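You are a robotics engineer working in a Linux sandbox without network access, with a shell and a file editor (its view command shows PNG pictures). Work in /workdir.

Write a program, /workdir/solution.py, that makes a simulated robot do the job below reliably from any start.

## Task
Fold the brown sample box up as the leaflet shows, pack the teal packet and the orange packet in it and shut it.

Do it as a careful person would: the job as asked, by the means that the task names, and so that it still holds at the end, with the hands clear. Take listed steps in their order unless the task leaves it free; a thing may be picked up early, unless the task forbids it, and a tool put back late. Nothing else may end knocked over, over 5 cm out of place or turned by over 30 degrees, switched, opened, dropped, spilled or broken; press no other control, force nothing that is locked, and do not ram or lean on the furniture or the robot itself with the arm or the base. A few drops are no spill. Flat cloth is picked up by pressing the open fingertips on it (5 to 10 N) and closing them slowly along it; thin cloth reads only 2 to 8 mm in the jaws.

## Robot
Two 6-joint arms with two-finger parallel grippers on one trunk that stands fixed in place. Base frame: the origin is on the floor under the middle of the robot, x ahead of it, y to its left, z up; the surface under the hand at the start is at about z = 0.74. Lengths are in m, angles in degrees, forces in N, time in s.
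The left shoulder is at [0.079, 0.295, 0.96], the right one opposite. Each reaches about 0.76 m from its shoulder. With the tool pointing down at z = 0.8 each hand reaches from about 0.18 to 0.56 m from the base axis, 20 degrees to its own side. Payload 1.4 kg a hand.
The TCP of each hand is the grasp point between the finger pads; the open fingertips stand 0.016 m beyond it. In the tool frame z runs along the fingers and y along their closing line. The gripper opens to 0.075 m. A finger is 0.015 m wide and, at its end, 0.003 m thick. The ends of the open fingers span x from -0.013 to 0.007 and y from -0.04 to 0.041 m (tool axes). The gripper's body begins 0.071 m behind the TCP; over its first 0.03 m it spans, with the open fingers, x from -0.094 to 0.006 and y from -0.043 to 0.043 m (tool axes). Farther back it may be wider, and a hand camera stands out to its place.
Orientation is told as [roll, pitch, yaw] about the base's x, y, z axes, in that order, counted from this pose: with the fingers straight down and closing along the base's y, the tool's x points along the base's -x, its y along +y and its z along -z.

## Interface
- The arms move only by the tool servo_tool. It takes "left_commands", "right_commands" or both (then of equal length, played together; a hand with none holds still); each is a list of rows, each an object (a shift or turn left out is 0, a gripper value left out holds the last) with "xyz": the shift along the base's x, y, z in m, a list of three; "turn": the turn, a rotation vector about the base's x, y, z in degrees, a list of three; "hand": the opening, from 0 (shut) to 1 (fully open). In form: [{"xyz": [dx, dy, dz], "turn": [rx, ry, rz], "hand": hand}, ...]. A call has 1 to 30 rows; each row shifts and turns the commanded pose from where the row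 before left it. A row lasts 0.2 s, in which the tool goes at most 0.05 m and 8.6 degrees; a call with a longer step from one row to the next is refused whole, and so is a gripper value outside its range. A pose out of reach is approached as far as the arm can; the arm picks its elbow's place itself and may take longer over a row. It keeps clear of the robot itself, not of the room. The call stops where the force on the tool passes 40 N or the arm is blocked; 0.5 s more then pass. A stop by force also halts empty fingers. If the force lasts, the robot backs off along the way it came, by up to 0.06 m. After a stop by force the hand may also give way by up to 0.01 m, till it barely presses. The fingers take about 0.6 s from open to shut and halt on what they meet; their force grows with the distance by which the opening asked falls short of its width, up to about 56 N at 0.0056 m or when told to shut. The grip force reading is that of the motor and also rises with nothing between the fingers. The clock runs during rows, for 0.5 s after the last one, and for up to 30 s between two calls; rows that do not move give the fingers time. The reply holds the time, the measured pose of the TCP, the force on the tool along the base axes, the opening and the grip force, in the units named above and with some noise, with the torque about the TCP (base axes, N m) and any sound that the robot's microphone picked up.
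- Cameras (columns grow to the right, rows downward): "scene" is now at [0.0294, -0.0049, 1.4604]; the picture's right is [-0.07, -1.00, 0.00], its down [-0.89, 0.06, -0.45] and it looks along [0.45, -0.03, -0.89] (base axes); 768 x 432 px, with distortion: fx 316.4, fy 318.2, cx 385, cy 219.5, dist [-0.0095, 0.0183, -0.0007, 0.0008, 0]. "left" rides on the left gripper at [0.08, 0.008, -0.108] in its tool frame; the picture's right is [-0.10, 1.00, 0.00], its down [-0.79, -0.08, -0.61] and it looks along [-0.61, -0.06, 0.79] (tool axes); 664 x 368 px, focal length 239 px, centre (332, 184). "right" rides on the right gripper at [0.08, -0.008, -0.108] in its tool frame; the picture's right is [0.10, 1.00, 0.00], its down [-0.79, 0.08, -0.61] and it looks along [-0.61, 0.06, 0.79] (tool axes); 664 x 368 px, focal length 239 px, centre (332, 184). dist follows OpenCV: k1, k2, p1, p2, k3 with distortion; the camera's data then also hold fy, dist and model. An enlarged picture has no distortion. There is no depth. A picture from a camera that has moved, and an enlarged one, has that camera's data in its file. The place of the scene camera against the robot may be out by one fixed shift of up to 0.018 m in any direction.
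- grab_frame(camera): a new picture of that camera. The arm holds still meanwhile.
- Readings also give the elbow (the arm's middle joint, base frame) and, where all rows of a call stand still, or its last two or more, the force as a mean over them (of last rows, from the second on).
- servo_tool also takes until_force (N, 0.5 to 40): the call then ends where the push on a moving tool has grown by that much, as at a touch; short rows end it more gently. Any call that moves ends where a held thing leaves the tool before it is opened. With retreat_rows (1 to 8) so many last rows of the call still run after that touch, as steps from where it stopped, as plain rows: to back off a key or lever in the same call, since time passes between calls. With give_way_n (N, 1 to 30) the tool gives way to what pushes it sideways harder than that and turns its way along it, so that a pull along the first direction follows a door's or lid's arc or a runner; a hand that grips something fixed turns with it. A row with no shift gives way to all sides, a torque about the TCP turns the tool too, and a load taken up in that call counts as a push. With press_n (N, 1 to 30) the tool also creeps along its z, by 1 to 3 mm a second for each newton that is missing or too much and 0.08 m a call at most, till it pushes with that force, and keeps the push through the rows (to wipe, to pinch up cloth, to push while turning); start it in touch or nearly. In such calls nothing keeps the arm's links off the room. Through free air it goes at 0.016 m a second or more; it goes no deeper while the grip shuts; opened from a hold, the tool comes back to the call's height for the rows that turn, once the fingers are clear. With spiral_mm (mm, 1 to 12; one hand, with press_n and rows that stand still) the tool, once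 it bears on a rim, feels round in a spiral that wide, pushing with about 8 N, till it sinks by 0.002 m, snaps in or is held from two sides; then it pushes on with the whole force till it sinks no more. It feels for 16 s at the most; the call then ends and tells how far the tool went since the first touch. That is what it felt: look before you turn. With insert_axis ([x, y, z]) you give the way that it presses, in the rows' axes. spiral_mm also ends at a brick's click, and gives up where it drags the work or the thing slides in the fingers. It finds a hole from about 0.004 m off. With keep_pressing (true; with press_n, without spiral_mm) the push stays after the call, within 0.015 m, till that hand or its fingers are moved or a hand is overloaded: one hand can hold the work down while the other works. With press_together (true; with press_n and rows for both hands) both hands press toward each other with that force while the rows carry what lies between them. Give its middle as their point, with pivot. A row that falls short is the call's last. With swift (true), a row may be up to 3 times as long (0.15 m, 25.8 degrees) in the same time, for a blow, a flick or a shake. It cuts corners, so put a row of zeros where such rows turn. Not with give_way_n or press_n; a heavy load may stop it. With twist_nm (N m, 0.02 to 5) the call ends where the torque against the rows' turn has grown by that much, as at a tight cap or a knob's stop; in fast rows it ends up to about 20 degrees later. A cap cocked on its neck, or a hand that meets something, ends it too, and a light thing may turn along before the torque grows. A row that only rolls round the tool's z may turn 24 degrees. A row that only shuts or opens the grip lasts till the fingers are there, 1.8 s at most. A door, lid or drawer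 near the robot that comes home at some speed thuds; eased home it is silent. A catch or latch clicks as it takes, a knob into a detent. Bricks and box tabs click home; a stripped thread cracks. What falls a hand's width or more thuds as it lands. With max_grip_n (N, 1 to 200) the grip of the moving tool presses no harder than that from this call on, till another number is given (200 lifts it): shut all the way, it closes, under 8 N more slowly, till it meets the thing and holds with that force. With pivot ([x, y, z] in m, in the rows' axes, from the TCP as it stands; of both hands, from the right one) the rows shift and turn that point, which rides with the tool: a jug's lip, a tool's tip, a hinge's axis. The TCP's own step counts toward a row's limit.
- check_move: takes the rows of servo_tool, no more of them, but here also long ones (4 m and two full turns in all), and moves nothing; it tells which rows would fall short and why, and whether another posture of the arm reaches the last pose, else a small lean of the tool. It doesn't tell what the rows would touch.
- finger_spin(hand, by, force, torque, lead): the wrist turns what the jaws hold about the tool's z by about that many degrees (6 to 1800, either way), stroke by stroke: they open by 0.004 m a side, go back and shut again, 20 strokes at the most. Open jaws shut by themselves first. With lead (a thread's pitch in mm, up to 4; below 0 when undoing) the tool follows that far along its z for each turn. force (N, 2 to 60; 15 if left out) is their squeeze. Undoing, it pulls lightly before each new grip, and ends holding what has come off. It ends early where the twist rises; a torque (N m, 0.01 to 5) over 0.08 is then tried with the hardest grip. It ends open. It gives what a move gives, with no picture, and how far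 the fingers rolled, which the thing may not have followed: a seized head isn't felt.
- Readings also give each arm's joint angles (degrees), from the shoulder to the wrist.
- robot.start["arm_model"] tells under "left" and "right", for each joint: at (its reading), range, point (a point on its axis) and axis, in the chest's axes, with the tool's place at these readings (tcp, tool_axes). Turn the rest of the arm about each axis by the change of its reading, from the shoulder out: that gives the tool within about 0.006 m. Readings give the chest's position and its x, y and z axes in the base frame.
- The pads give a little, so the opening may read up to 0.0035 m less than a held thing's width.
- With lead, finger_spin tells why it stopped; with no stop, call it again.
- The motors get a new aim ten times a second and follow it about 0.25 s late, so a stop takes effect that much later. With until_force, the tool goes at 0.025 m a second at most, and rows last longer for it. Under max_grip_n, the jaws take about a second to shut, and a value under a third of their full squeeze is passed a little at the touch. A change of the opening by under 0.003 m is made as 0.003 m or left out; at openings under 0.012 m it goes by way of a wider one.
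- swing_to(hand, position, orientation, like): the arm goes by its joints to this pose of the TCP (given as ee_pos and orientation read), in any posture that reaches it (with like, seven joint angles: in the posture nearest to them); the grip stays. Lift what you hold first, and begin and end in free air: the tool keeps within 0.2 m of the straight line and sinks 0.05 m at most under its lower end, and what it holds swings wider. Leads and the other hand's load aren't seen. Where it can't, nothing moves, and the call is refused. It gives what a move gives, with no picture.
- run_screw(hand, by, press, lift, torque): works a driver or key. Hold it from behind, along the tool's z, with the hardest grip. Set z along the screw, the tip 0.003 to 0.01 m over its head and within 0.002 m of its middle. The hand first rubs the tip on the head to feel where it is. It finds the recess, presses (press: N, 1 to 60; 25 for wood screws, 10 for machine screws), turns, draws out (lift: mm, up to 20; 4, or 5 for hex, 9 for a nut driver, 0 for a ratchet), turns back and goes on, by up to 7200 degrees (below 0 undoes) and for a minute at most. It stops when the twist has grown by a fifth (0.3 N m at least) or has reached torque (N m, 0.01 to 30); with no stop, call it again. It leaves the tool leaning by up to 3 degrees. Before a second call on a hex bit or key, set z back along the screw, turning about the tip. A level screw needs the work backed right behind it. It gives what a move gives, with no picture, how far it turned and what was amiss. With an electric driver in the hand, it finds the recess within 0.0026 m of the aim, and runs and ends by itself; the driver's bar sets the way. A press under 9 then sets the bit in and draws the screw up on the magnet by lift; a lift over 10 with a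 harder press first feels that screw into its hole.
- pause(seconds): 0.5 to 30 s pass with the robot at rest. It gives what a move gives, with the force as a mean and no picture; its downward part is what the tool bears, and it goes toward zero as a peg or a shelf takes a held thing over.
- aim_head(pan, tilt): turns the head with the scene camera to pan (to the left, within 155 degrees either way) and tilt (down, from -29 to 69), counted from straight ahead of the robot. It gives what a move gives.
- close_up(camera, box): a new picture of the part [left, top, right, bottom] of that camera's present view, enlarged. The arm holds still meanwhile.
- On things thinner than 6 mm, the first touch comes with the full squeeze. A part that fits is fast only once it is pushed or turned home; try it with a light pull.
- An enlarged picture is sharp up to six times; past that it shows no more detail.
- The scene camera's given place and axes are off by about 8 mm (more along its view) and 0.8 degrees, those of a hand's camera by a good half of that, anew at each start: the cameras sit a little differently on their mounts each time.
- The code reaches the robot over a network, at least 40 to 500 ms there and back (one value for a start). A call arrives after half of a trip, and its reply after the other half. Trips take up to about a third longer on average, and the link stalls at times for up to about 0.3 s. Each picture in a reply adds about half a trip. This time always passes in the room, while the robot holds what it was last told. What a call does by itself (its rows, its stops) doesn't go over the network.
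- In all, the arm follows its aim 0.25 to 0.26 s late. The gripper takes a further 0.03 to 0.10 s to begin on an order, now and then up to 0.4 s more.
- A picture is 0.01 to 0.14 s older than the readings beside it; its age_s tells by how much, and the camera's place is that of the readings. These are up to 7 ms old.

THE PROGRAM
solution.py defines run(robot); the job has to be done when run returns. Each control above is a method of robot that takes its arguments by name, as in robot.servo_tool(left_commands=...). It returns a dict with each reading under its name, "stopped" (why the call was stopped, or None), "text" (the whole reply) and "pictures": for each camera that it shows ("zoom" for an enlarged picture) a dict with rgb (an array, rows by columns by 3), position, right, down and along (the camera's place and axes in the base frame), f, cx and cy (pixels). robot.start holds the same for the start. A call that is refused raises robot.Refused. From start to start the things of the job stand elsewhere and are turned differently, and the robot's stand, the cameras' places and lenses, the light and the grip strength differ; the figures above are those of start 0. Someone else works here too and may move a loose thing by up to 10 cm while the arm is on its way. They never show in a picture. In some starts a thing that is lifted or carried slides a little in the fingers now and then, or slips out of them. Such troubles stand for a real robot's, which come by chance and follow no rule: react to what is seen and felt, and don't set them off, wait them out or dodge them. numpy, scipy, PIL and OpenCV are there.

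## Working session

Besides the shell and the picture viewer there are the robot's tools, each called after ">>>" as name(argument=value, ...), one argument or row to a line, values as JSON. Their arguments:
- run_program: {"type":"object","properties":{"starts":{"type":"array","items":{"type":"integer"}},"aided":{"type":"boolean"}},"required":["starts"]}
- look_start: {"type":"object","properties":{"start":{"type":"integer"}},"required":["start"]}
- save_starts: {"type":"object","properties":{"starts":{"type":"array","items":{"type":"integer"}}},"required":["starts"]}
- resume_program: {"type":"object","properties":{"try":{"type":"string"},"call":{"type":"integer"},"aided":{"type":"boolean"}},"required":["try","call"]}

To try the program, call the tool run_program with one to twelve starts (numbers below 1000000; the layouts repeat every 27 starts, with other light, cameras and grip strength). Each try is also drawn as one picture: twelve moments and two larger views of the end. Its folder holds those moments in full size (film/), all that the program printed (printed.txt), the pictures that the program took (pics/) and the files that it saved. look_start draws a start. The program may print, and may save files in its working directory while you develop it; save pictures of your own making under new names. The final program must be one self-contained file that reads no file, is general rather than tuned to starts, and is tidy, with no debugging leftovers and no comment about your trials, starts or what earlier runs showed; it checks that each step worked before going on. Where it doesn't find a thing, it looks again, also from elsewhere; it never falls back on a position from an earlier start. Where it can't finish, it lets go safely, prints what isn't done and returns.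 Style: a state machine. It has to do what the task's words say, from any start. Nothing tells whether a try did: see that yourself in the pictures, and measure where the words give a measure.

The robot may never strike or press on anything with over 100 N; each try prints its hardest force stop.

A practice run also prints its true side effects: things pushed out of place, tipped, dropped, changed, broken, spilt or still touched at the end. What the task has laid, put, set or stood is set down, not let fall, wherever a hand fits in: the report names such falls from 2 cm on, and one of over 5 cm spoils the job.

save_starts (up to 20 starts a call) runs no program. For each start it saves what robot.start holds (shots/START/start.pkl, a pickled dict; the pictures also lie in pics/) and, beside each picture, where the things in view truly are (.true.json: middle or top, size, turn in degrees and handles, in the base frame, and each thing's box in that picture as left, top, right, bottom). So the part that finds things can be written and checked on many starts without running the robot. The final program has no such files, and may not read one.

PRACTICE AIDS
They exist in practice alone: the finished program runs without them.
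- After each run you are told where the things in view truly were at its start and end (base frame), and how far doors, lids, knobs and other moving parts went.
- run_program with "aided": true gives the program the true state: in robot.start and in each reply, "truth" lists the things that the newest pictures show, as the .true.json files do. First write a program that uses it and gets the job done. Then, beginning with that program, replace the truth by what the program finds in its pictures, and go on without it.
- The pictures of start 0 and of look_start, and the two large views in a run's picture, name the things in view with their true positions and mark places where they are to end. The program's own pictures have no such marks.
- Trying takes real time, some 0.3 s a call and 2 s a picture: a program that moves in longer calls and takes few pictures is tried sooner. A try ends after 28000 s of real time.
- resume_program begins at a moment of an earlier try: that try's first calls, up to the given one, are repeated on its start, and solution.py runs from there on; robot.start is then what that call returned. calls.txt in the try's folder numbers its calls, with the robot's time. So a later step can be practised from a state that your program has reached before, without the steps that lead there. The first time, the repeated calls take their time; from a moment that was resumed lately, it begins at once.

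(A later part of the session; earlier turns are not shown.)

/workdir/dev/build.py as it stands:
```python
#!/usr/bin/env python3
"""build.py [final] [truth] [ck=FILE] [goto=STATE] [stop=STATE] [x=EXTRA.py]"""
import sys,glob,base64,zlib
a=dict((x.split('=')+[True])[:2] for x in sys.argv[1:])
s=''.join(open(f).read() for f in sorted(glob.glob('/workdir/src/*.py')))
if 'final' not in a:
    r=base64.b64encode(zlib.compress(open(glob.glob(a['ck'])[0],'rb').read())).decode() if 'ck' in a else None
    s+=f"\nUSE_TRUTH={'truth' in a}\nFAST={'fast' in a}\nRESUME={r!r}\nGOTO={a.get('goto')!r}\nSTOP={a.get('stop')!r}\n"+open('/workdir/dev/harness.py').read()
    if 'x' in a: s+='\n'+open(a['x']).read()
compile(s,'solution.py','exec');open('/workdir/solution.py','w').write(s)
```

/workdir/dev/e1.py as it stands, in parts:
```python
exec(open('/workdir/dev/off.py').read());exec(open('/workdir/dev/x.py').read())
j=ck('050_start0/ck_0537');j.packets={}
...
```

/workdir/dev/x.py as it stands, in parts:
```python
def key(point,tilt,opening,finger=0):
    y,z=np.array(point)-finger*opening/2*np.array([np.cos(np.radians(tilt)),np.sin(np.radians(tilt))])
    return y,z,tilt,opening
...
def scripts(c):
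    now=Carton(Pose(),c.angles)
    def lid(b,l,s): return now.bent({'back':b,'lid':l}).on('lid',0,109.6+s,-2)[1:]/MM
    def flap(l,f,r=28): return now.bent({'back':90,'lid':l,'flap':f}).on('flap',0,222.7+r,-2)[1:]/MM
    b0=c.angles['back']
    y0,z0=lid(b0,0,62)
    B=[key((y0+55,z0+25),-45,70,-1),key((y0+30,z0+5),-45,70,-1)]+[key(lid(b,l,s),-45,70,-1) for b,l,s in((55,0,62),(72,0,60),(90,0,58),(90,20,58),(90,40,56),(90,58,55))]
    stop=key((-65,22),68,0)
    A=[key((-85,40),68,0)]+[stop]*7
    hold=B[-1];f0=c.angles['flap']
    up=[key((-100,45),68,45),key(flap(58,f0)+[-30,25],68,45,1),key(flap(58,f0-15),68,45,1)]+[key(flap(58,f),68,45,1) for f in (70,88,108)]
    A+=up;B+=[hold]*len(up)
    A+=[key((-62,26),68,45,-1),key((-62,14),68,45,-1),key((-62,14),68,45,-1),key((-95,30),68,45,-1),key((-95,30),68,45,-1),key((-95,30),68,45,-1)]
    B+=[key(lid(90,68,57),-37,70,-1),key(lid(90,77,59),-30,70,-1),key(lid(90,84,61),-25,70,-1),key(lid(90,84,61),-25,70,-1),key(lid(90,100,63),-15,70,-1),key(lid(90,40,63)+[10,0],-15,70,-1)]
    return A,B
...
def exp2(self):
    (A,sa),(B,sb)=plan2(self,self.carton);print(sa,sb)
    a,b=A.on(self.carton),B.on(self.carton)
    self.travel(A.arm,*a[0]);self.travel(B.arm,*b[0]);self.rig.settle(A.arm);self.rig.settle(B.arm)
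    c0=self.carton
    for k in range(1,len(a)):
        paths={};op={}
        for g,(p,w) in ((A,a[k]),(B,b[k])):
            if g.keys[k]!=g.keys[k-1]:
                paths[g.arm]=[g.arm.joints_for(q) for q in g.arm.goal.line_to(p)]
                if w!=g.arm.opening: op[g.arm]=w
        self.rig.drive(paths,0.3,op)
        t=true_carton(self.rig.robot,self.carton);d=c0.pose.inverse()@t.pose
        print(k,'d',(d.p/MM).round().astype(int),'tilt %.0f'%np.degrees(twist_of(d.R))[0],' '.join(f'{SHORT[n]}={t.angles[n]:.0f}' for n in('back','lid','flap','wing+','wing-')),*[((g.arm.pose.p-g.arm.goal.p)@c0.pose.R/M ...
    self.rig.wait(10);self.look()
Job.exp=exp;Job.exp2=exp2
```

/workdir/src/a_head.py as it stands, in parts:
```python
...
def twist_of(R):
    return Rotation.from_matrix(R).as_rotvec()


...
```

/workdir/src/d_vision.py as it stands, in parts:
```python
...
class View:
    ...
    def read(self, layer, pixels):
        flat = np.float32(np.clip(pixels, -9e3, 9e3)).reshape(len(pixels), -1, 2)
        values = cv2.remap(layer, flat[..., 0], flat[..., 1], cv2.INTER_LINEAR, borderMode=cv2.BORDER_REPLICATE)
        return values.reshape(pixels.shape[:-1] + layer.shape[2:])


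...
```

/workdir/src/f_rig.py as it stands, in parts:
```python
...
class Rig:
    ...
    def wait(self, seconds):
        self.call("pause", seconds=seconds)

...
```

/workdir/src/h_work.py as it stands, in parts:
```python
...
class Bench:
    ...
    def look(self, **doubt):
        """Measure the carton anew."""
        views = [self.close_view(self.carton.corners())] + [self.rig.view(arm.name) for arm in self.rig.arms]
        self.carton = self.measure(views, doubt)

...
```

>>> resume_program(
  try="050_start0",
  call=537,
  aided=true,
)

```text
start 0: the program ran to its end; ended at 1557 s after 44 calls; force stops 0; side effects: sample box lid is still touched; picture: runs/051_start0/film.png
truly, at the start (base frame, m): brown sample box middle [0.386, -0.034, 0.741], turned -114.0 degrees; teal packet middle [0.317, 0.179, 0.749], turned -1.0 degrees; brown sample box inside top [0.388, -0.035, 0.743], turned -114.0 degrees; orange packet middle [0.532, 0.175, 0.749], turned -48.0 degrees; brown sample box right side middle [0.348, -0.122, 0.741], turned to -0.0 degrees (shut 90.0, open 0.0); brown sample box right front ear middle [0.268, -0.086, 0.741], turned to -0.0 degrees (shut 90.0, open 0.0); spool of white cord middle [0.45, 0.31, 0.763], turned 180.0 degrees; brown sample box front wall middle [0.308, 0.0, 0.741], turned to -0.0 degrees (shut 90.0, open 0.0); brown sample box wall top middle [0.283, 0.011, 0.741], turned to -0.0 degrees (shut 90.0, open 0.0); brown sample box right back ear middle [0.426, -0.156, 0.741], turned to 0.0 degrees (shut 90.0, open 0.0); brown sample box inner wall middle [0.258, 0.022, 0.741], turned to 0.0 degrees (shut 90.0, open 0.0); brown sample box left front ear middle [0.345, 0.088, 0.741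], turned to -0.0 degrees (shut 90.0, open 0.0); brown sample box back wall middle [0.465, -0.069, 0.741], turned to -0.0 degrees (shut 90.0, open 0.0); brown sample box left side middle [0.425, 0.053, 0.741], turned to -0.0 degrees (shut 90.0, open 0.0); brown sample box left back ear middle [0.503, 0.019, 0.741], turned to 0.0 degrees (shut 90.0, open 0.0); brown sample box right lid wing middle [0.507, -0.18, 0.741], turned to 0.0 degrees (shut 90.0, open 0.0)
truly, at the end (base frame, m): brown sample box middle [0.365, -0.207, 0.73], turned -4.0 degrees; teal packet middle [0.317, 0.179, 0.749], turned -1.0 degrees; brown sample box inside top [0.365, -0.206, 0.732], turned -4.0 degrees; orange packet middle [0.532, 0.175, 0.749], turned -48.0 degrees; brown sample box back wall middle [0.371, -0.143, 0.777], turned to 47.0 degrees (shut 90.0, open 0.0); brown sample box left back ear middle [0.325, -0.161, 0.777], turned to 90.6 degrees (shut 90.0, open 0.0); brown sample box right back ear middle [0.413, -0.166, 0.773], turned to 91.0 degrees (shut 90.0, open 0.0); brown sample box lid middle [0.375, -0.116, 0.853], turned to 0.6 degrees (shut 90.0, open 0.0); brown sample box left lid wing middle [0.305, -0.127, 0.863], turned to 83.3 degrees (shut 90.0, open 0.0); brown sample box right lid wing middle [0.443, -0.137, 0.859], turned to 84.6 degrees (shut 90.0, open 0.0); brown sample box left side middle [0.293, -0.212, 0.754], turned to 89.2 degrees (shut 90.0, open 0.0); brown sample box right side middle [0.436, -0.222, 0.75], turned to 91.6 degrees (shut 90.0, open 0.0); brown sample box lid flap middle [0.378, -0.108, 0.923], turned to 49.3 degrees (shut 90.0, open 0.0); brown sample box inner wall middle [0.361, -0.267, 0.732], turned to 98.1 degrees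 (shut 90.0, open 0.0); brown sample box wall top middle [0.361, -0.28, 0.751], turned to 80.9 degrees (shut 90.0, open 0.0); spool of white cord middle [0.45, 0.31, 0.763], turned 180.0 degrees
truly, parts that move: brown sample box right side turns from 90 (shut) to 0 (open) degrees: -0 at the start, -0 to 91.6 on the way, 91.6 at the end; brown sample box right front ear turns from 90 (shut) to 0 (open) degrees: -0 at the start, -0 to 97.8 on the way, 90.2 at the end; brown sample box front wall turns from 90 (shut) to 0 (open) degrees: -0 at the start, -0 to 90.8 on the way, 89.5 at the end; brown sample box wall top turns from 90 (shut) to 0 (open) degrees: -0 at the start, -0 to 98.3 on the way, 80.9 at the end; brown sample box right back ear turns from 90 (shut) to 0 (open) degrees: 0 at the start, 0 to 108.6 on the way, 91 at the end; brown sample box inner wall turns from 90 (shut) to 0 (open) degrees: 0 at the start, 0 to 107.9 on the way, 98.1 at the end; brown sample box left front ear turns from 90 (shut) to 0 (open) degrees: -0 at the start, -0 to 97 on the way, 89.6 at the end; brown sample box back wall turns from 90 (shut) to 0 (open) degrees: -0 at the start, -0.2 to 91.2 on the way, 47 at the end
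 [537] look d=0mm (0.385,-0.064,0.741) yaw -45.5 tilt 0.0 s+=90 fe+=90 be+=89 s-=90 fe-=90 be-=89 f=90 t=81 i=98 b=36 fl=49 w+=85 w-=83
 [537 t=1464] arrange (array([ 0.38 , -0.061]), -15) 2.0 
 [537 t=1464] pinch right side+ 1.91 (23, 0, 0, 1) 
 [539] look d=0mm (0.385,-0.064,0.741) yaw -45.4 tilt 0.0 s+=90 fe+=90 be+=89 s-=90 fe-=90 be-=89 f=90 t=81 i=98 b=36 fl=49 w+=85 w-=83
 [551] look d=8mm (0.386,-0.066,0.741) yaw -16.2 tilt 0.0 s+=90 fe+=90 be+=89 s-=90 fe-=90 be-=89 f=90 t=81 i=98 b=36 fl=49 w+=85 w-=83
=== 551 t=1489 exp2
2.0 2.0
   ?? settle left left 3.3mm 0.6deg [-0.1 -0.2 -0.5  0.2  0.1  0.1]
1 d [0 5 0] tilt 0 b=37 l=-0 fl=49 w+=85 w-=83 [ 1 -1 -2] [1 3 2]
2 d [0 5 0] tilt 0 b=58 l=2 fl=49 w+=85 w-=83 [ 1 -1 -2] [2 3 4]
3 d [0 6 3] tilt 4 b=69 l=3 fl=49 w+=85 w-=83 [ 1 -1 -2] [3 3 4]
4 d [ 0 10 29] tilt 28 b=61 l=2 fl=49 w+=85 w-=83 [ 1 -1 -2] [2 4 5]
5 d [ 1  9 34] tilt 34 b=76 l=1 fl=49 w+=85 w-=83 [ 1 -1 -3] [4 3 9]
6 d [ 1  9 33] tilt 32 b=90 l=1 fl=49 w+=85 w-=83 [ 2 -1 -3] [ 5  9 11]
7 d [ 5  5 34] tilt 34 b=91 l=1 fl=49 w+=85 w-=83 [ 4 -3 -5] [ 8 14 24]
8 d [  8 -19  31] tilt 12 b=91 l=1 fl=49 w+=85 w-=83 [  1  -5 -11] [12 16 10]
9 d [   5 -138    0] tilt 0 b=47 l=0 fl=49 w+=85 w-=83 [ 1 -2 -2] [6 5 6]
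10 d [   5 -138    0] tilt 0 b=46 l=0 fl=49 w+=85 w-=83 [-1 -2 -1] [6 5 6]
11 d [   5 -138    0] tilt 0 b=46 l=0 fl=49 w+=85 w-=83 [-4 -2 -1] [5 5 5]
12 d [   5 -136   -1] tilt 3 b=46 l=0 fl=49 w+=85 w-=83 [-1 -2  0] [5 5 5]
13 d [   8 -127   -1] tilt 9 b=46 l=0 fl=49 w+=85 w-=83 [ 3 -1  3] [5 5 5]
14 d [  15 -125    2] tilt 7 b=49 l=0 fl=49 w+=85 w-=83 [ 8  4 15] [8 0 9]
15 d [  17 -125   11] tilt -0 b=57 l=4 fl=49 w+=85 w-=83 [11  7 26] [6 3 3]
16 d [  17 -125   11] tilt 0 b=57 l=7 fl=49 w+=85 w-=83 [11  7 26] [5 3 4]
17 d [  19 -141  -11] tilt 23 b=47 l=1 fl=49 w+=85 w-=83 [1 3 3] [5 3 4]
18 d [  19 -141  -11] tilt 23 b=47 l=1 fl=49 w+=85 w-=83 [1 3 4] [5 2 3]
19 d [  19 -141  -11] tilt 23 b=47 l=1 fl=49 w+=85 w-=83 [1 3 3] [ 2 -1  3]
 [581] look d=143mm (0.365,-0.207,0.730) yaw -4.0 tilt 23.3 s+=92 fe+=90 be+=91 s-=89 fe-=90 be-=91 f=90 t=81 i=98 b=47 fl=49 w+=85 w-=83
=== 581 t=1557 end
```

```bash
cd /workdir; python3 - <<'E'
p='dev/x.py';s=open(p).read()
s=s.replace("((55,0,62),(72,0,60),(90,0,58),(90,20,58),(90,40,56),(90,58,55))","((55,0,55),(72,0,40),(90,0,30),(90,20,30),(90,40,40),(90,58,55))").replace("stop=key((-65,22),68,0)","stop=key((-65,38),68,0)").replace("key((-85,40),68,0)","key((-90,48),68,0)")
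s=s.replace("    self.rig.wait(10);self.look()","        if abs(np.degrees(twist_of(d.R))[0])>15: return\n    self.rig.wait(10);self.look()")
open(p,'w').write(s)
E
python3 dev/build.py truth fast ck=runs/051_start0/ck_0551* goto=exp2 x=dev/x.py
```

```text
(no output)
```

>>> resume_program(
  try="051_start0",
  call=551,
  aided=true,
)

```text
start 0: the program ran to its end; ended at 1525 s after 18 calls; force stops 0; side effects: sample box front is still touched; sample box back is still touched; sample box lid is still touched; picture: runs/052_start0/film.png
truly, at the start (base frame, m): brown sample box middle [0.386, -0.034, 0.741], turned -114.0 degrees; teal packet middle [0.317, 0.179, 0.749], turned -1.0 degrees; brown sample box inside top [0.388, -0.035, 0.743], turned -114.0 degrees; orange packet middle [0.532, 0.175, 0.749], turned -48.0 degrees; brown sample box right side middle [0.348, -0.122, 0.741], turned to -0.0 degrees (shut 90.0, open 0.0); brown sample box right front ear middle [0.268, -0.086, 0.741], turned to -0.0 degrees (shut 90.0, open 0.0); spool of white cord middle [0.45, 0.31, 0.763], turned 180.0 degrees; brown sample box front wall middle [0.308, 0.0, 0.741], turned to -0.0 degrees (shut 90.0, open 0.0); brown sample box wall top middle [0.283, 0.011, 0.741], turned to -0.0 degrees (shut 90.0, open 0.0); brown sample box right back ear middle [0.426, -0.156, 0.741], turned to 0.0 degrees (shut 90.0, open 0.0); brown sample box inner wall middle [0.258, 0.022, 0.741], turned to 0.0 degrees (shut 90.0, open 0.0); brown sample box left front ear middle [0.345, 0.088, 0.741], turned to -0.0 degrees (shut 90.0, open 0.0); brown sample box back wall middle [0.465, -0.069, 0.741], turned to -0.0 degrees (shut 90.0, open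 0.0); brown sample box left side middle [0.425, 0.053, 0.741], turned to -0.0 degrees (shut 90.0, open 0.0); brown sample box left back ear middle [0.503, 0.019, 0.741], turned to 0.0 degrees (shut 90.0, open 0.0); brown sample box right lid wing middle [0.507, -0.18, 0.741], turned to 0.0 degrees (shut 90.0, open 0.0)
truly, at the end (base frame, m): brown sample box middle [0.37, -0.097, 0.758], turned -16.0 degrees; teal packet middle [0.317, 0.179, 0.749], turned -1.0 degrees; brown sample box inside top [0.371, -0.096, 0.76], turned -16.0 degrees; orange packet middle [0.532, 0.175, 0.749], turned -48.0 degrees; brown sample box wall top middle [0.351, -0.164, 0.789], turned to 80.9 degrees (shut 90.0, open 0.0); brown sample box inner wall middle [0.353, -0.154, 0.768], turned to 98.2 degrees (shut 90.0, open 0.0); brown sample box front wall middle [0.352, -0.16, 0.765], turned to 89.5 degrees (shut 90.0, open 0.0); brown sample box back wall middle [0.386, -0.042, 0.799], turned to 79.4 degrees (shut 90.0, open 0.0); brown sample box right back ear middle [0.427, -0.063, 0.797], turned to 90.9 degrees (shut 90.0, open 0.0); brown sample box left back ear middle [0.341, -0.038, 0.797], turned to 93.1 degrees (shut 90.0, open 0.0); brown sample box lid middle [0.382, -0.056, 0.878], turned to 7.2 degrees (shut 90.0, open 0.0); brown sample box right side middle [0.437, -0.124, 0.781], turned to 89.6 degrees (shut 90.0, open 0.0); brown sample box left side middle [0.3, -0.083, 0.781], turned to 89.5 degrees (shut 90.0, open 0.0); brown sample box right lid wing middle [0.443, -0.092, 0.877], turned to 84.6 degrees (shut 90.0, open 0.0); brown sample box left lid wing middle [0.311, -0.053, 0.877], turned to 83.3 degrees (shut 90.0, open 0.0); brown sample box lid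 flap middle [0.374, -0.084, 0.942], turned to 49.3 degrees (shut 90.0, open 0.0)
truly, parts that move: brown sample box right side turns from 90 (shut) to 0 (open) degrees: -0 at the start, -0 to 89.7 on the way, 89.6 at the end; brown sample box right front ear turns from 90 (shut) to 0 (open) degrees: -0 at the start, -0 to -0 on the way, -0 at the end; brown sample box front wall turns from 90 (shut) to 0 (open) degrees: -0 at the start, -0 to 90.5 on the way, 89.5 at the end; brown sample box wall top turns from 90 (shut) to 0 (open) degrees: -0 at the start, -0 to 80.9 on the way, 80.9 at the end; brown sample box right back ear turns from 90 (shut) to 0 (open) degrees: 0 at the start, 0 to 108.2 on the way, 90.9 at the end; brown sample box inner wall turns from 90 (shut) to 0 (open) degrees: 0 at the start, 0 to 98.2 on the way, 98.2 at the end; brown sample box left front ear turns from 90 (shut) to 0 (open) degrees: -0 at the start, -0 to -0 on the way, -0 at the end; brown sample box back wall turns from 90 (shut) to 0 (open) degrees: -0 at the start, -0 to 91.3 on the way, 79.4 at the end
2.0 2.0
1 d [0 5 0] tilt 0 b=37 l=-0 fl=49 w+=85 w-=83 [ 1 -1 -1] [-1  2  0]
2 d [0 5 0] tilt 0 b=59 l=2 fl=49 w+=85 w-=83 [ 1 -1 -1] [ 5  3 10]
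3 d [0 5 0] tilt 0 b=74 l=3 fl=49 w+=85 w-=83 [ 1 -1 -1] [5 3 6]
4 d [0 7 3] tilt 3 b=88 l=4 fl=49 w+=85 w-=83 [ 1 -1 -1] [3 5 4]
5 d [ 0 10 10] tilt 9 b=90 l=5 fl=49 w+=85 w-=83 [ 1 -1 -1] [5 8 3]
6 d [ 0  9 14] tilt 13 b=91 l=8 fl=49 w+=85 w-=83 [ 4 -3 -4] [ 7 18  5]
7 d [ 5  5 15] tilt 14 b=91 l=15 fl=49 w+=85 w-=83 [ 7 -6 -6] [12 31  6]
8 d [ -7 -34  17] tilt 16 b=79 l=7 fl=49 w+=85 w-=83 [ 0 -2 -3] [3 7 2]
=== 569 t=1525 end
```

```bash
cd /workdir; wc -l src/*.py dev/*.py; cat src/a_head.py src/b_arm.py src/c_model.py
```

```text
   104 src/a_head.py
   177 src/b_arm.py
   135 src/c_model.py
   254 src/d_vision.py
   110 src/e_find.py
   249 src/f_rig.py
   129 src/g_plan.py
   168 src/h_work.py
   333 src/i_job.py
    28 dev/body.py
    10 dev/build.py
    24 dev/dv.py
     8 dev/e1.py
    19 dev/e2.py
    22 dev/e3.py
    15 dev/e4.py
    29 dev/e5.py
    30 dev/e6.py
    28 dev/e7.py
    25 dev/e8.py
    12 dev/e9.py
    41 dev/gapfit.py
   108 dev/harness.py
    10 dev/lay.py
   119 dev/lib.py
    25 dev/off.py
    21 dev/rect.py
     8 dev/s1.py
     8 dev/tr.py
    13 dev/v4.py
     9 dev/vo.py
    51 dev/x.py
  2322 total
import itertools
import math
from contextlib import suppress

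import cv2
import numpy as np
from scipy.optimize import least_squares
from scipy.spatial import ConvexHull, cKDTree
from scipy.spatial.distance import cdist
from scipy.spatial.transform import Rotation

UP = np.array([0.0, 0.0, 1.0])
TABLE = 0.74
MM = 0.001


class Trouble(Exception):
    """A step did not go as planned."""


class Slipped(Trouble):
    """What was between the fingers has left them."""


# ---------------------------------------------------------------- geometry

def unit(v):
    v = np.asarray(v, float)
    return v / np.linalg.norm(v)


def twist(vector):
    return cv2.Rodrigues(np.array(vector, float))[0]


def twist_of(R):
    return Rotation.from_matrix(R).as_rotvec()


def turn(axis, degrees):
    return twist(unit(axis) * np.radians(degrees))


def heading(v):
    return np.degrees(np.arctan2(v[1], v[0]))


def toward(degrees):
    return turn(UP, degrees)[:, 0]


def wrap(degrees):
    return (degrees + 180.0) % 360.0 - 180.0


def axes(z, y):
    """Tool axes with the fingers along z, closing as nearly along y as can be."""
    z = unit(z)
    y = unit(y - z * (z @ np.asarray(y, float)))
    return np.column_stack([np.cross(y, z), y, z])


def steps(start, end, size):
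    """Even steps of at most that size, with both ends."""
    return np.linspace(start, end, 1 + max(1, math.ceil(np.abs(np.subtract(end, start)).max() / size)))


class Pose:
    """A place with axes, or the rigid motion that leads there."""

    def __init__(self, p=(0, 0, 0), R=np.eye(3)):
        self.p, self.R = np.array(p, float), np.array(R, float)

    @classmethod
    def about(cls, point, axis, degrees):
        R = turn(axis, degrees)
        return cls(point - R @ point, R)

    def __call__(self, points):
        return np.asarray(points) @ self.R.T + self.p

    def __matmul__(self, other):
        return Pose(self(other.p), self.R @ other.R)

    def __add__(self, shift):
        return Pose(self.p + shift, self.R)

    def inverse(self):
        return Pose(-self.p @ self.R, self.R.T)

    def back(self, distance):
        return self + -distance * self.R[:, 2]

    def apart(self, other):
        """Distance (m) and angle (degrees) to another pose."""
        cosine = ((self.R * other.R).sum() - 1) / 2
        return np.linalg.norm(self.p - other.p), math.degrees(math.acos(min(1.0, max(-1.0, cosine))))

    def line_to(self, other, size=8 * MM):
        """Poses along the straight way to another, without this one."""
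        distance, angle = self.apart(other)
        spin = twist_of(other.R @ self.R.T)
        return [Pose(self.p + (other.p - self.p) * t, twist(spin * t) @ self.R)
                for t in steps(0, 1, 1 / max(distance / size, angle / 4, 1))[1:]]


# ---------------------------------------------------------------- the arms

UPPER_ARM, FOREARM, WRIST, ELBOW_SET = 0.264, 0.25225, 0.074, 103.755
WRIST_IN_TOOL = np.array([-0.044, 0.0, -0.16625])
LOWEST = np.array([-120, -88, 14, -88, -88, -118.0])
HIGHEST = np.array([120, 118, 175, 88, 88, 118.0])
FRICTION_LAG = np.array([0.25, 0.85, 0.55, 0.5, 0.5, 0.35])
GREATEST_LAG = 2.8
LINK_RADII = np.array([42, 46, 60, 72, 56, 46, 42, 42, 50, 44, 36, 40, 40]) * MM
BALL = np.array([unit(v) for v in itertools.product((-1, 0, 1), repeat=3) if any(v)])
TIP = 16 * MM
WIDE = 75 * MM


class Solid:
    """A convex piece of the hand, from rectangles (z, x from, x to, y from, y to) in mm along the tool."""

    def __init__(self, *sections):
        self.corners = np.array([[x, y, z] for z, x0, x1, y0, y1 in sections
                                 for x in (x0, x1) for y in (y0, y1)]) * MM
        self.planes = np.unique(ConvexHull(self.corners).equations.round(6), axis=0)
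        self.skin = np.unique(np.vstack([steps(a, b, 12 * MM) for a, b in itertools.combinations(self.corners, 2)
                                         if (np.abs(np.array([a, b]) @ self.planes[:, :3].T + self.planes[:, 3])
                                             < 1e-5).all(0).sum() > 1]).round(4), axis=0)

    def gap(self, points):
        return (self.planes[:, :3] @ points.T + self.planes[:, 3:]).max(0).min(initial=1.0)


FINGER = [Solid((16, -5, 7, 0, 3), (-19, -38, 7, 0, 15.7)), Solid((-19, -38, 7, 0, 15.7), (-71, -94, 7, 0, 35))]
BODY = [Solid((-71, -94, 6, -43, 43), (-101, -94, 6, -43, 43)),
        Solid((-101, -94, -12, -31, 31), (-118, -94, -12, -31, 31)),
        Solid((-118, -75, -13, -31, 31), (-200, -75, -13, -31, 31)),
        Solid((-90, 62, 100, -24, 24), (-130, 62, 100, -24, 24)),
        Solid((-105, -13, 70, -16, 16), (-130, -13, 70, -16, 16))]
FINGER_SKIN, BODY_SKIN = (np.vstack([solid.skin for solid in solids]) for solids in (FINGER, BODY))


def hand_skin(pose, opening):
    finger = FINGER_SKIN + [0, opening / 2, 0]
    return pose(np.vstack([finger, finger * [1, -1, 1], BODY_SKIN]))


def hand_gaps(pose, opening, points):
    """How far the points keep from the fingers and from the rest of the hand."""
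    local = (points - pose.p) @ pose.R
    local = local[(np.abs(local - [0, 0, -0.09]) < [0.14, 0.11, 0.15]).all(1)]
    beside = np.column_stack([local[:, 0], np.abs(local[:, 1]) - opening / 2, local[:, 2]])
    return min(solid.gap(beside) for solid in FINGER), min(solid.gap(local) for solid in BODY)


def tips_at(point, R):
    """The tool pose that has the middle of the fingertips at the point."""
    return Pose(point, R).back(TIP)


def spare(joints):
    """Degrees left to the nearest joint limit."""
    return -99.0 if joints is None else min((joints - LOWEST).min(), (HIGHEST - joints).min())


class Arm:
    """One arm: its kinematics, the errors found in its readings, and what it was last told.

    Joints (degrees) are azimuth, shoulder, elbow, wrist pitch, wrist side and roll, as they read.
    Poses are true ones unless they are called read.
    """

    def __init__(self, name, reply):
        self.name = name
        self.side = 1 if name == "left" else -1
        self.foot = np.array([0.06, 0.3 * self.side, 0.96])
        self.errors = np.zeros(6)
        self.mount = Pose()
        self.edges = np.array([-FRICTION_LAG, FRICTION_LAG])
        self.take(reply)
        self.opening = self.width
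        self.forget_aim()

    def take(self, reply):
        turned = Rotation.from_euler("xyz", reply[self.name + "_orientation"], degrees=True).as_matrix()
        self.read = Pose(reply[self.name + "_ee_pos"], turned @ np.diag([-1.0, 1.0, -1.0]))
        self.joints = self.solve(self.read, stretch=True)
        self.pose = self.pose_of(self.joints)
        self.width = reply[self.name + "_gripper_width"]

    def forget_aim(self):
        self.aim, self.wanted, self.way = self.read, self.joints, np.zeros(6)

    @property
    def goal(self):
        return self.pose_of(self.wanted)

    def chain(self, joints):
        """Elbow, end of the forearm, wrist centre and tool pose."""
        azimuth, shoulder, elbow, pitch, side, roll = np.radians(joints)
        ahead = np.array([math.cos(azimuth), math.sin(azimuth), 0.0])
        left = np.array([-ahead[1], ahead[0], 0.0])

        def rising(angle):
            return ahead * math.cos(angle) + UP * math.sin(angle)

        slope = math.pi / 2 - shoulder - elbow - pitch
        first = self.foot + 0.02 * ahead + UPPER_ARM * rising(math.pi / 2 - shoulder)
        second = first + FOREARM * rising(math.radians(ELBOW_SET) - shoulder - elbow)
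        centre = second + WRIST * rising(slope)
        z = rising(slope) * math.cos(side) + left * math.sin(side)
        x, y = rising(slope - math.pi / 2), left * math.cos(side) - rising(slope) * math.sin(side)
        R = np.array([x * math.cos(roll) + y * math.sin(roll), y * math.cos(roll) - x * math.sin(roll), z]).T
        return first, second, centre, Pose(centre - R @ WRIST_IN_TOOL, R)

    def solve(self, pose, stretch=False):
        """The joints for a read pose, or None where it is too far."""
        w = pose(WRIST_IN_TOOL) - self.foot
        azimuth = math.atan2(w[1], w[0])
        ahead = np.array([math.cos(azimuth), math.sin(azimuth), 0.0])
        x, y, z = pose.R.T
        side = math.asin(min(1.0, max(-1.0, z[1] * ahead[0] - z[0] * ahead[1])))
        slope = math.atan2(z[2], z @ ahead)
        slope -= 2 * math.pi * (slope > math.pi / 2)
        out, high = w @ ahead - 0.02 - WRIST * math.cos(slope), w[2] - WRIST * math.sin(slope)
        span = math.hypot(out, high)
        cosine = (UPPER_ARM ** 2 + span ** 2 - FOREARM ** 2) / (2 * UPPER_ARM * span)
        if cosine > 1 and not stretch:
            return None
        upper = math.atan2(high, out) + math.acos(min(1.0, cosine))
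        fore = math.atan2(high - UPPER_ARM * math.sin(upper), out - UPPER_ARM * math.cos(upper))
        plain = ahead * math.sin(slope) - UP * math.cos(slope)
        set_off = math.radians(ELBOW_SET - 90)
        return np.degrees([azimuth, math.pi / 2 - upper, set_off + upper - fore, fore - set_off - slope, side,
                           math.atan2(-y @ plain, x @ plain)])

    def pose_of(self, joints):
        return self.chain(joints + self.errors)[3]

    def joints_for(self, pose):
        joints = self.solve(pose)
        return None if joints is None else joints - self.errors

    def links(self, joints):
        """Points along the middle of the arm, from above the elbow to the motor that stands out from the wrist."""
        elbow, end, centre, _ = self.chain(joints + self.errors)
        square = turn(toward(joints[0] + 90), -90)
        knee = elbow + (end - elbow) * 0.14 + square @ (end - elbow) * 0.17
        motor = centre + square @ (centre - end)
        return np.vstack([np.linspace(self.foot, elbow, 6)[3:], np.linspace(knee, end, 6),
                          np.linspace(end, centre, 3)[1:], np.linspace(centre, motor, 3)[1:]])

    def bodies(self, joints, opening):
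        """The hand and forearm, each convex piece as a set of points."""
        fingers = [(solid.skin + [0, opening / 2, 0]) * [1, s, 1] for solid in FINGER for s in (1, -1)]
        pose, balls = self.pose_of(joints), self.links(joints)[:, None] + LINK_RADII[:, None, None] * BALL
        return [pose(piece) for piece in fingers + [solid.skin for solid in BODY]] + list(np.hstack([balls[1:], balls[:-1]]))

    def rows_to(self, joints):
        """The rows (mostly one) that bring the arm to these joints, led ahead by what friction holds back."""
        self.way = np.clip(self.way + (joints - self.wanted) / 0.15, -1, 1)
        self.wanted = joints
        lead = self.edges.mean(0) + self.way * (self.edges[1] - self.edges[0]) / 2
        before, self.aim = self.aim, self.chain(np.clip(joints + lead, LOWEST, HIGHEST))[3]
        shift, spin = self.aim.p - before.p, np.degrees(twist_of(self.aim.R @ before.R.T))
        count = 1 + int(max(np.linalg.norm(shift) / 0.048, np.linalg.norm(spin) / 8.4))
        return [{"xyz": (shift / count).tolist(), "turn": (spin / count).tolist()} for _ in range(count)]

    def learn_lag(self):
        """In free air: note how far each joint stopped short, and turn those that went too far."""
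        lag = self.solve(self.aim, stretch=True) - self.joints
        if np.abs(lag).max() > GREATEST_LAG:
            lag = lag * GREATEST_LAG / np.abs(lag).max() / 2
            self.aim = self.chain(self.joints + lag)[3]
        for edge, sign in zip(self.edges, (-1, 1)):
            sliding = self.way * sign > 0.9
            edge[sliding] = np.clip(lag, sign * FRICTION_LAG - 1.2, sign * FRICTION_LAG + 1.2)[sliding]
        short = self.wanted - self.joints
        self.way = np.where(np.abs(short) > 0.07, np.sign(short), 0.8 * self.way)

# ---------------------------------------------------------------- the carton

HALF = 1.5 * MM


class Panel:
    """One flat part of the blank. Its outline (mm) starts and ends at its hinge."""

    def __init__(self, parent, outward, outline):
        self.parent = parent
        self.outline = np.array([[x, y, 0.0] for x, y in outline]) * MM
        self.pivot = (self.outline[0] + self.outline[-1]) / 2
        self.outward = np.array([*outward, 0.0])
        self.axis = np.cross(self.outward, UP)
        hull = cv2.convexHull(np.float32(outline))[:, 0] * MM
        along = np.roll(hull, -1, 0) - hull
        self.normals = along[:, ::-1] * [1, -1] / np.linalg.norm(along, axis=1)[:, None]
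        self.offsets = (self.normals * hull).sum(1)
        low, high = self.outline.min(0), self.outline.max(0)
        grid = np.array([[x, y, 0.0] for x in steps(low[0], high[0], 7 * MM) for y in steps(low[1], high[1], 7 * MM)])
        rim = [steps(a, b, 5 * MM) for a, b in zip(self.outline, self.outline[1:])]
        self.dots = np.vstack([grid[self.covers(grid, -MM)], *rim])

    def covers(self, flat, rim=0.0):
        return (flat[:, :2] @ self.normals.T - self.offsets).max(1) < rim


def blank():
    """The blank with x to its right, y toward the lid and the middle of the base at the origin."""
    def even(half):
        return half + [(-x, y) for x, y in half[::-1]]

    panels = {"base": Panel(None, (0, 0), even([(71.5, -61.5), (71.5, 61.5)]))}
    for s, tag in ((1, "+"), (-1, "-")):
        def sided(points):
            return [(s * x, y) for x, y in points]

        side = "side" + tag
        panels[side] = Panel("base", (s, 0), sided([(71.5, -58.3), (118.5, -58.3), (118.5, 58.3), (71.5, 58.3)]))
        panels["front ear" + tag] = Panel(side, (0, -1), sided(
            [(74.1, -58.3), (74.1, -117.6), (106.5, -117.6), (116.8, -98), (116.8, -58.3)]))
        panels["back ear" + tag] = Panel(side, (0, 1), sided(
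            [(74.1, 58.3), (74.1, 114), (106.8, 114), (116.8, 94), (116.8, 58.3)]))
    panels["front"] = Panel("base", (0, -1), even([(72.6, -61.5), (72.6, -109.6)]))
    panels["top"] = Panel("front", (0, -1), even([(68.3, -109.6), (68.3, -116.5)]))
    panels["inner"] = Panel("top", (0, -1), even(
        [(65.3, -116.5), (65.3, -161.5), (56, -161.5), (54, -164.5), (23.5, -164.5), (21.5, -161.5)]))
    panels["back"] = Panel("base", (0, 1), even([(71.1, 61.5), (71.1, 109.6)]))
    panels["lid"] = Panel("back", (0, 1), even([(67.2, 109.6), (67.2, 222.7)]))
    panels["flap"] = Panel("lid", (0, 1), even([(61.5, 222.7), (50.6, 262.3)]))
    for s, tag in ((1, "+"), (-1, "-")):
        panels["wing" + tag] = Panel("lid", (s, 0), [(s * x, y) for x, y in [
            (67.2, 115.8), (74.2, 117.4), (83.2, 123.4), (93.3, 136.4), (106.5, 160.5), (106.5, 200.7), (67.2, 216)]])
    return panels


PANELS = blank()
NAMES = list(PANELS)
HINGES = NAMES[1:]
SLOTS = [np.array([[s * 20.7, -57, 0], [s * 57, -57, 0], [s * 57, -52.4, 0], [s * 20.7, -52.4, 0]]) * MM
         for s in (1, -1)]


def carried_by(name):
    """The panel and all that hangs on it."""
    found = [name]
    for other in NAMES:
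        if PANELS[other].parent in found:
            found.append(other)
    return found


class Carton:
    """Where the base lies and how far (degrees) each crease is folded."""

    def __init__(self, pose, angles=None):
        self.pose = pose
        self.angles = {**dict.fromkeys(HINGES, 0.0), **(angles or {})}
        self.frames = {"base": pose}
        for name in HINGES:
            panel = PANELS[name]
            self.frames[name] = self.frames[panel.parent] @ Pose.about(panel.pivot, panel.axis, self.angles[name])

    @classmethod
    def lying(cls, x, y, yaw, angles=None):
        return cls(Pose([x, y, TABLE + HALF], turn(UP, yaw)), angles)

    @property
    def yaw(self):
        return heading(self.pose.R[:, 0])

    def bent(self, angles):
        return Carton(self.pose, {**self.angles, **angles})

    def moved(self, motion):
        return Carton(motion @ self.pose, self.angles)

    def at(self, x, y, z=0.0):
        return self.on("base", x, y, z)

    def on(self, name, x, y, z=0.0):
        """The place in the room of a point (mm) given on the flat blank."""
        return self.frames[name](np.array([x, y, z]) * MM)

    def hinge(self, name):
        """The middle and the axis of a crease in the room."""
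        return self.frames[name](PANELS[name].pivot), self.frames[name].R @ PANELS[name].axis

    def corners(self, names=NAMES):
        return np.vstack([self.frames[n](PANELS[n].outline) for n in names])

    def dots(self, names=NAMES):
        return np.vstack([self.frames[n](PANELS[n].dots) for n in names])

    def pitched(self, y, degrees):
        """Tipped about the line across the blank at y (mm); above 0 the front rises."""
        return self.moved(Pose.about(self.at(0, y), -self.pose.R[:, 0], degrees))

    def laid(self):
        return Carton.lying(*self.pose.p[:2], self.yaw, self.angles)


def between(start, end, share=1.0, size=20.0):
    """Cartons along the way from one to another, some millimetres or degrees apart."""
    spin = twist_of(end.pose.R @ start.pose.R.T)
    a, b = (np.array(list(carton.angles.values())) for carton in (start, end))
    distance, angle = start.pose.apart(end.pose)
    span = max(distance / MM / 2, angle, np.abs(b - a).max(), 1.0)
    return [Carton(Pose(start.pose.p + (end.pose.p - start.pose.p) * t, twist(spin * t) @ start.pose.R),
                   dict(zip(HINGES, a + (b - a) * t))) for t in steps(0, share, size / span)]


def through(cartons, size=20.0):
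    return cartons[:1] + [c for a, b in zip(cartons, cartons[1:]) for c in between(a, b, size=size)[1:]]
```

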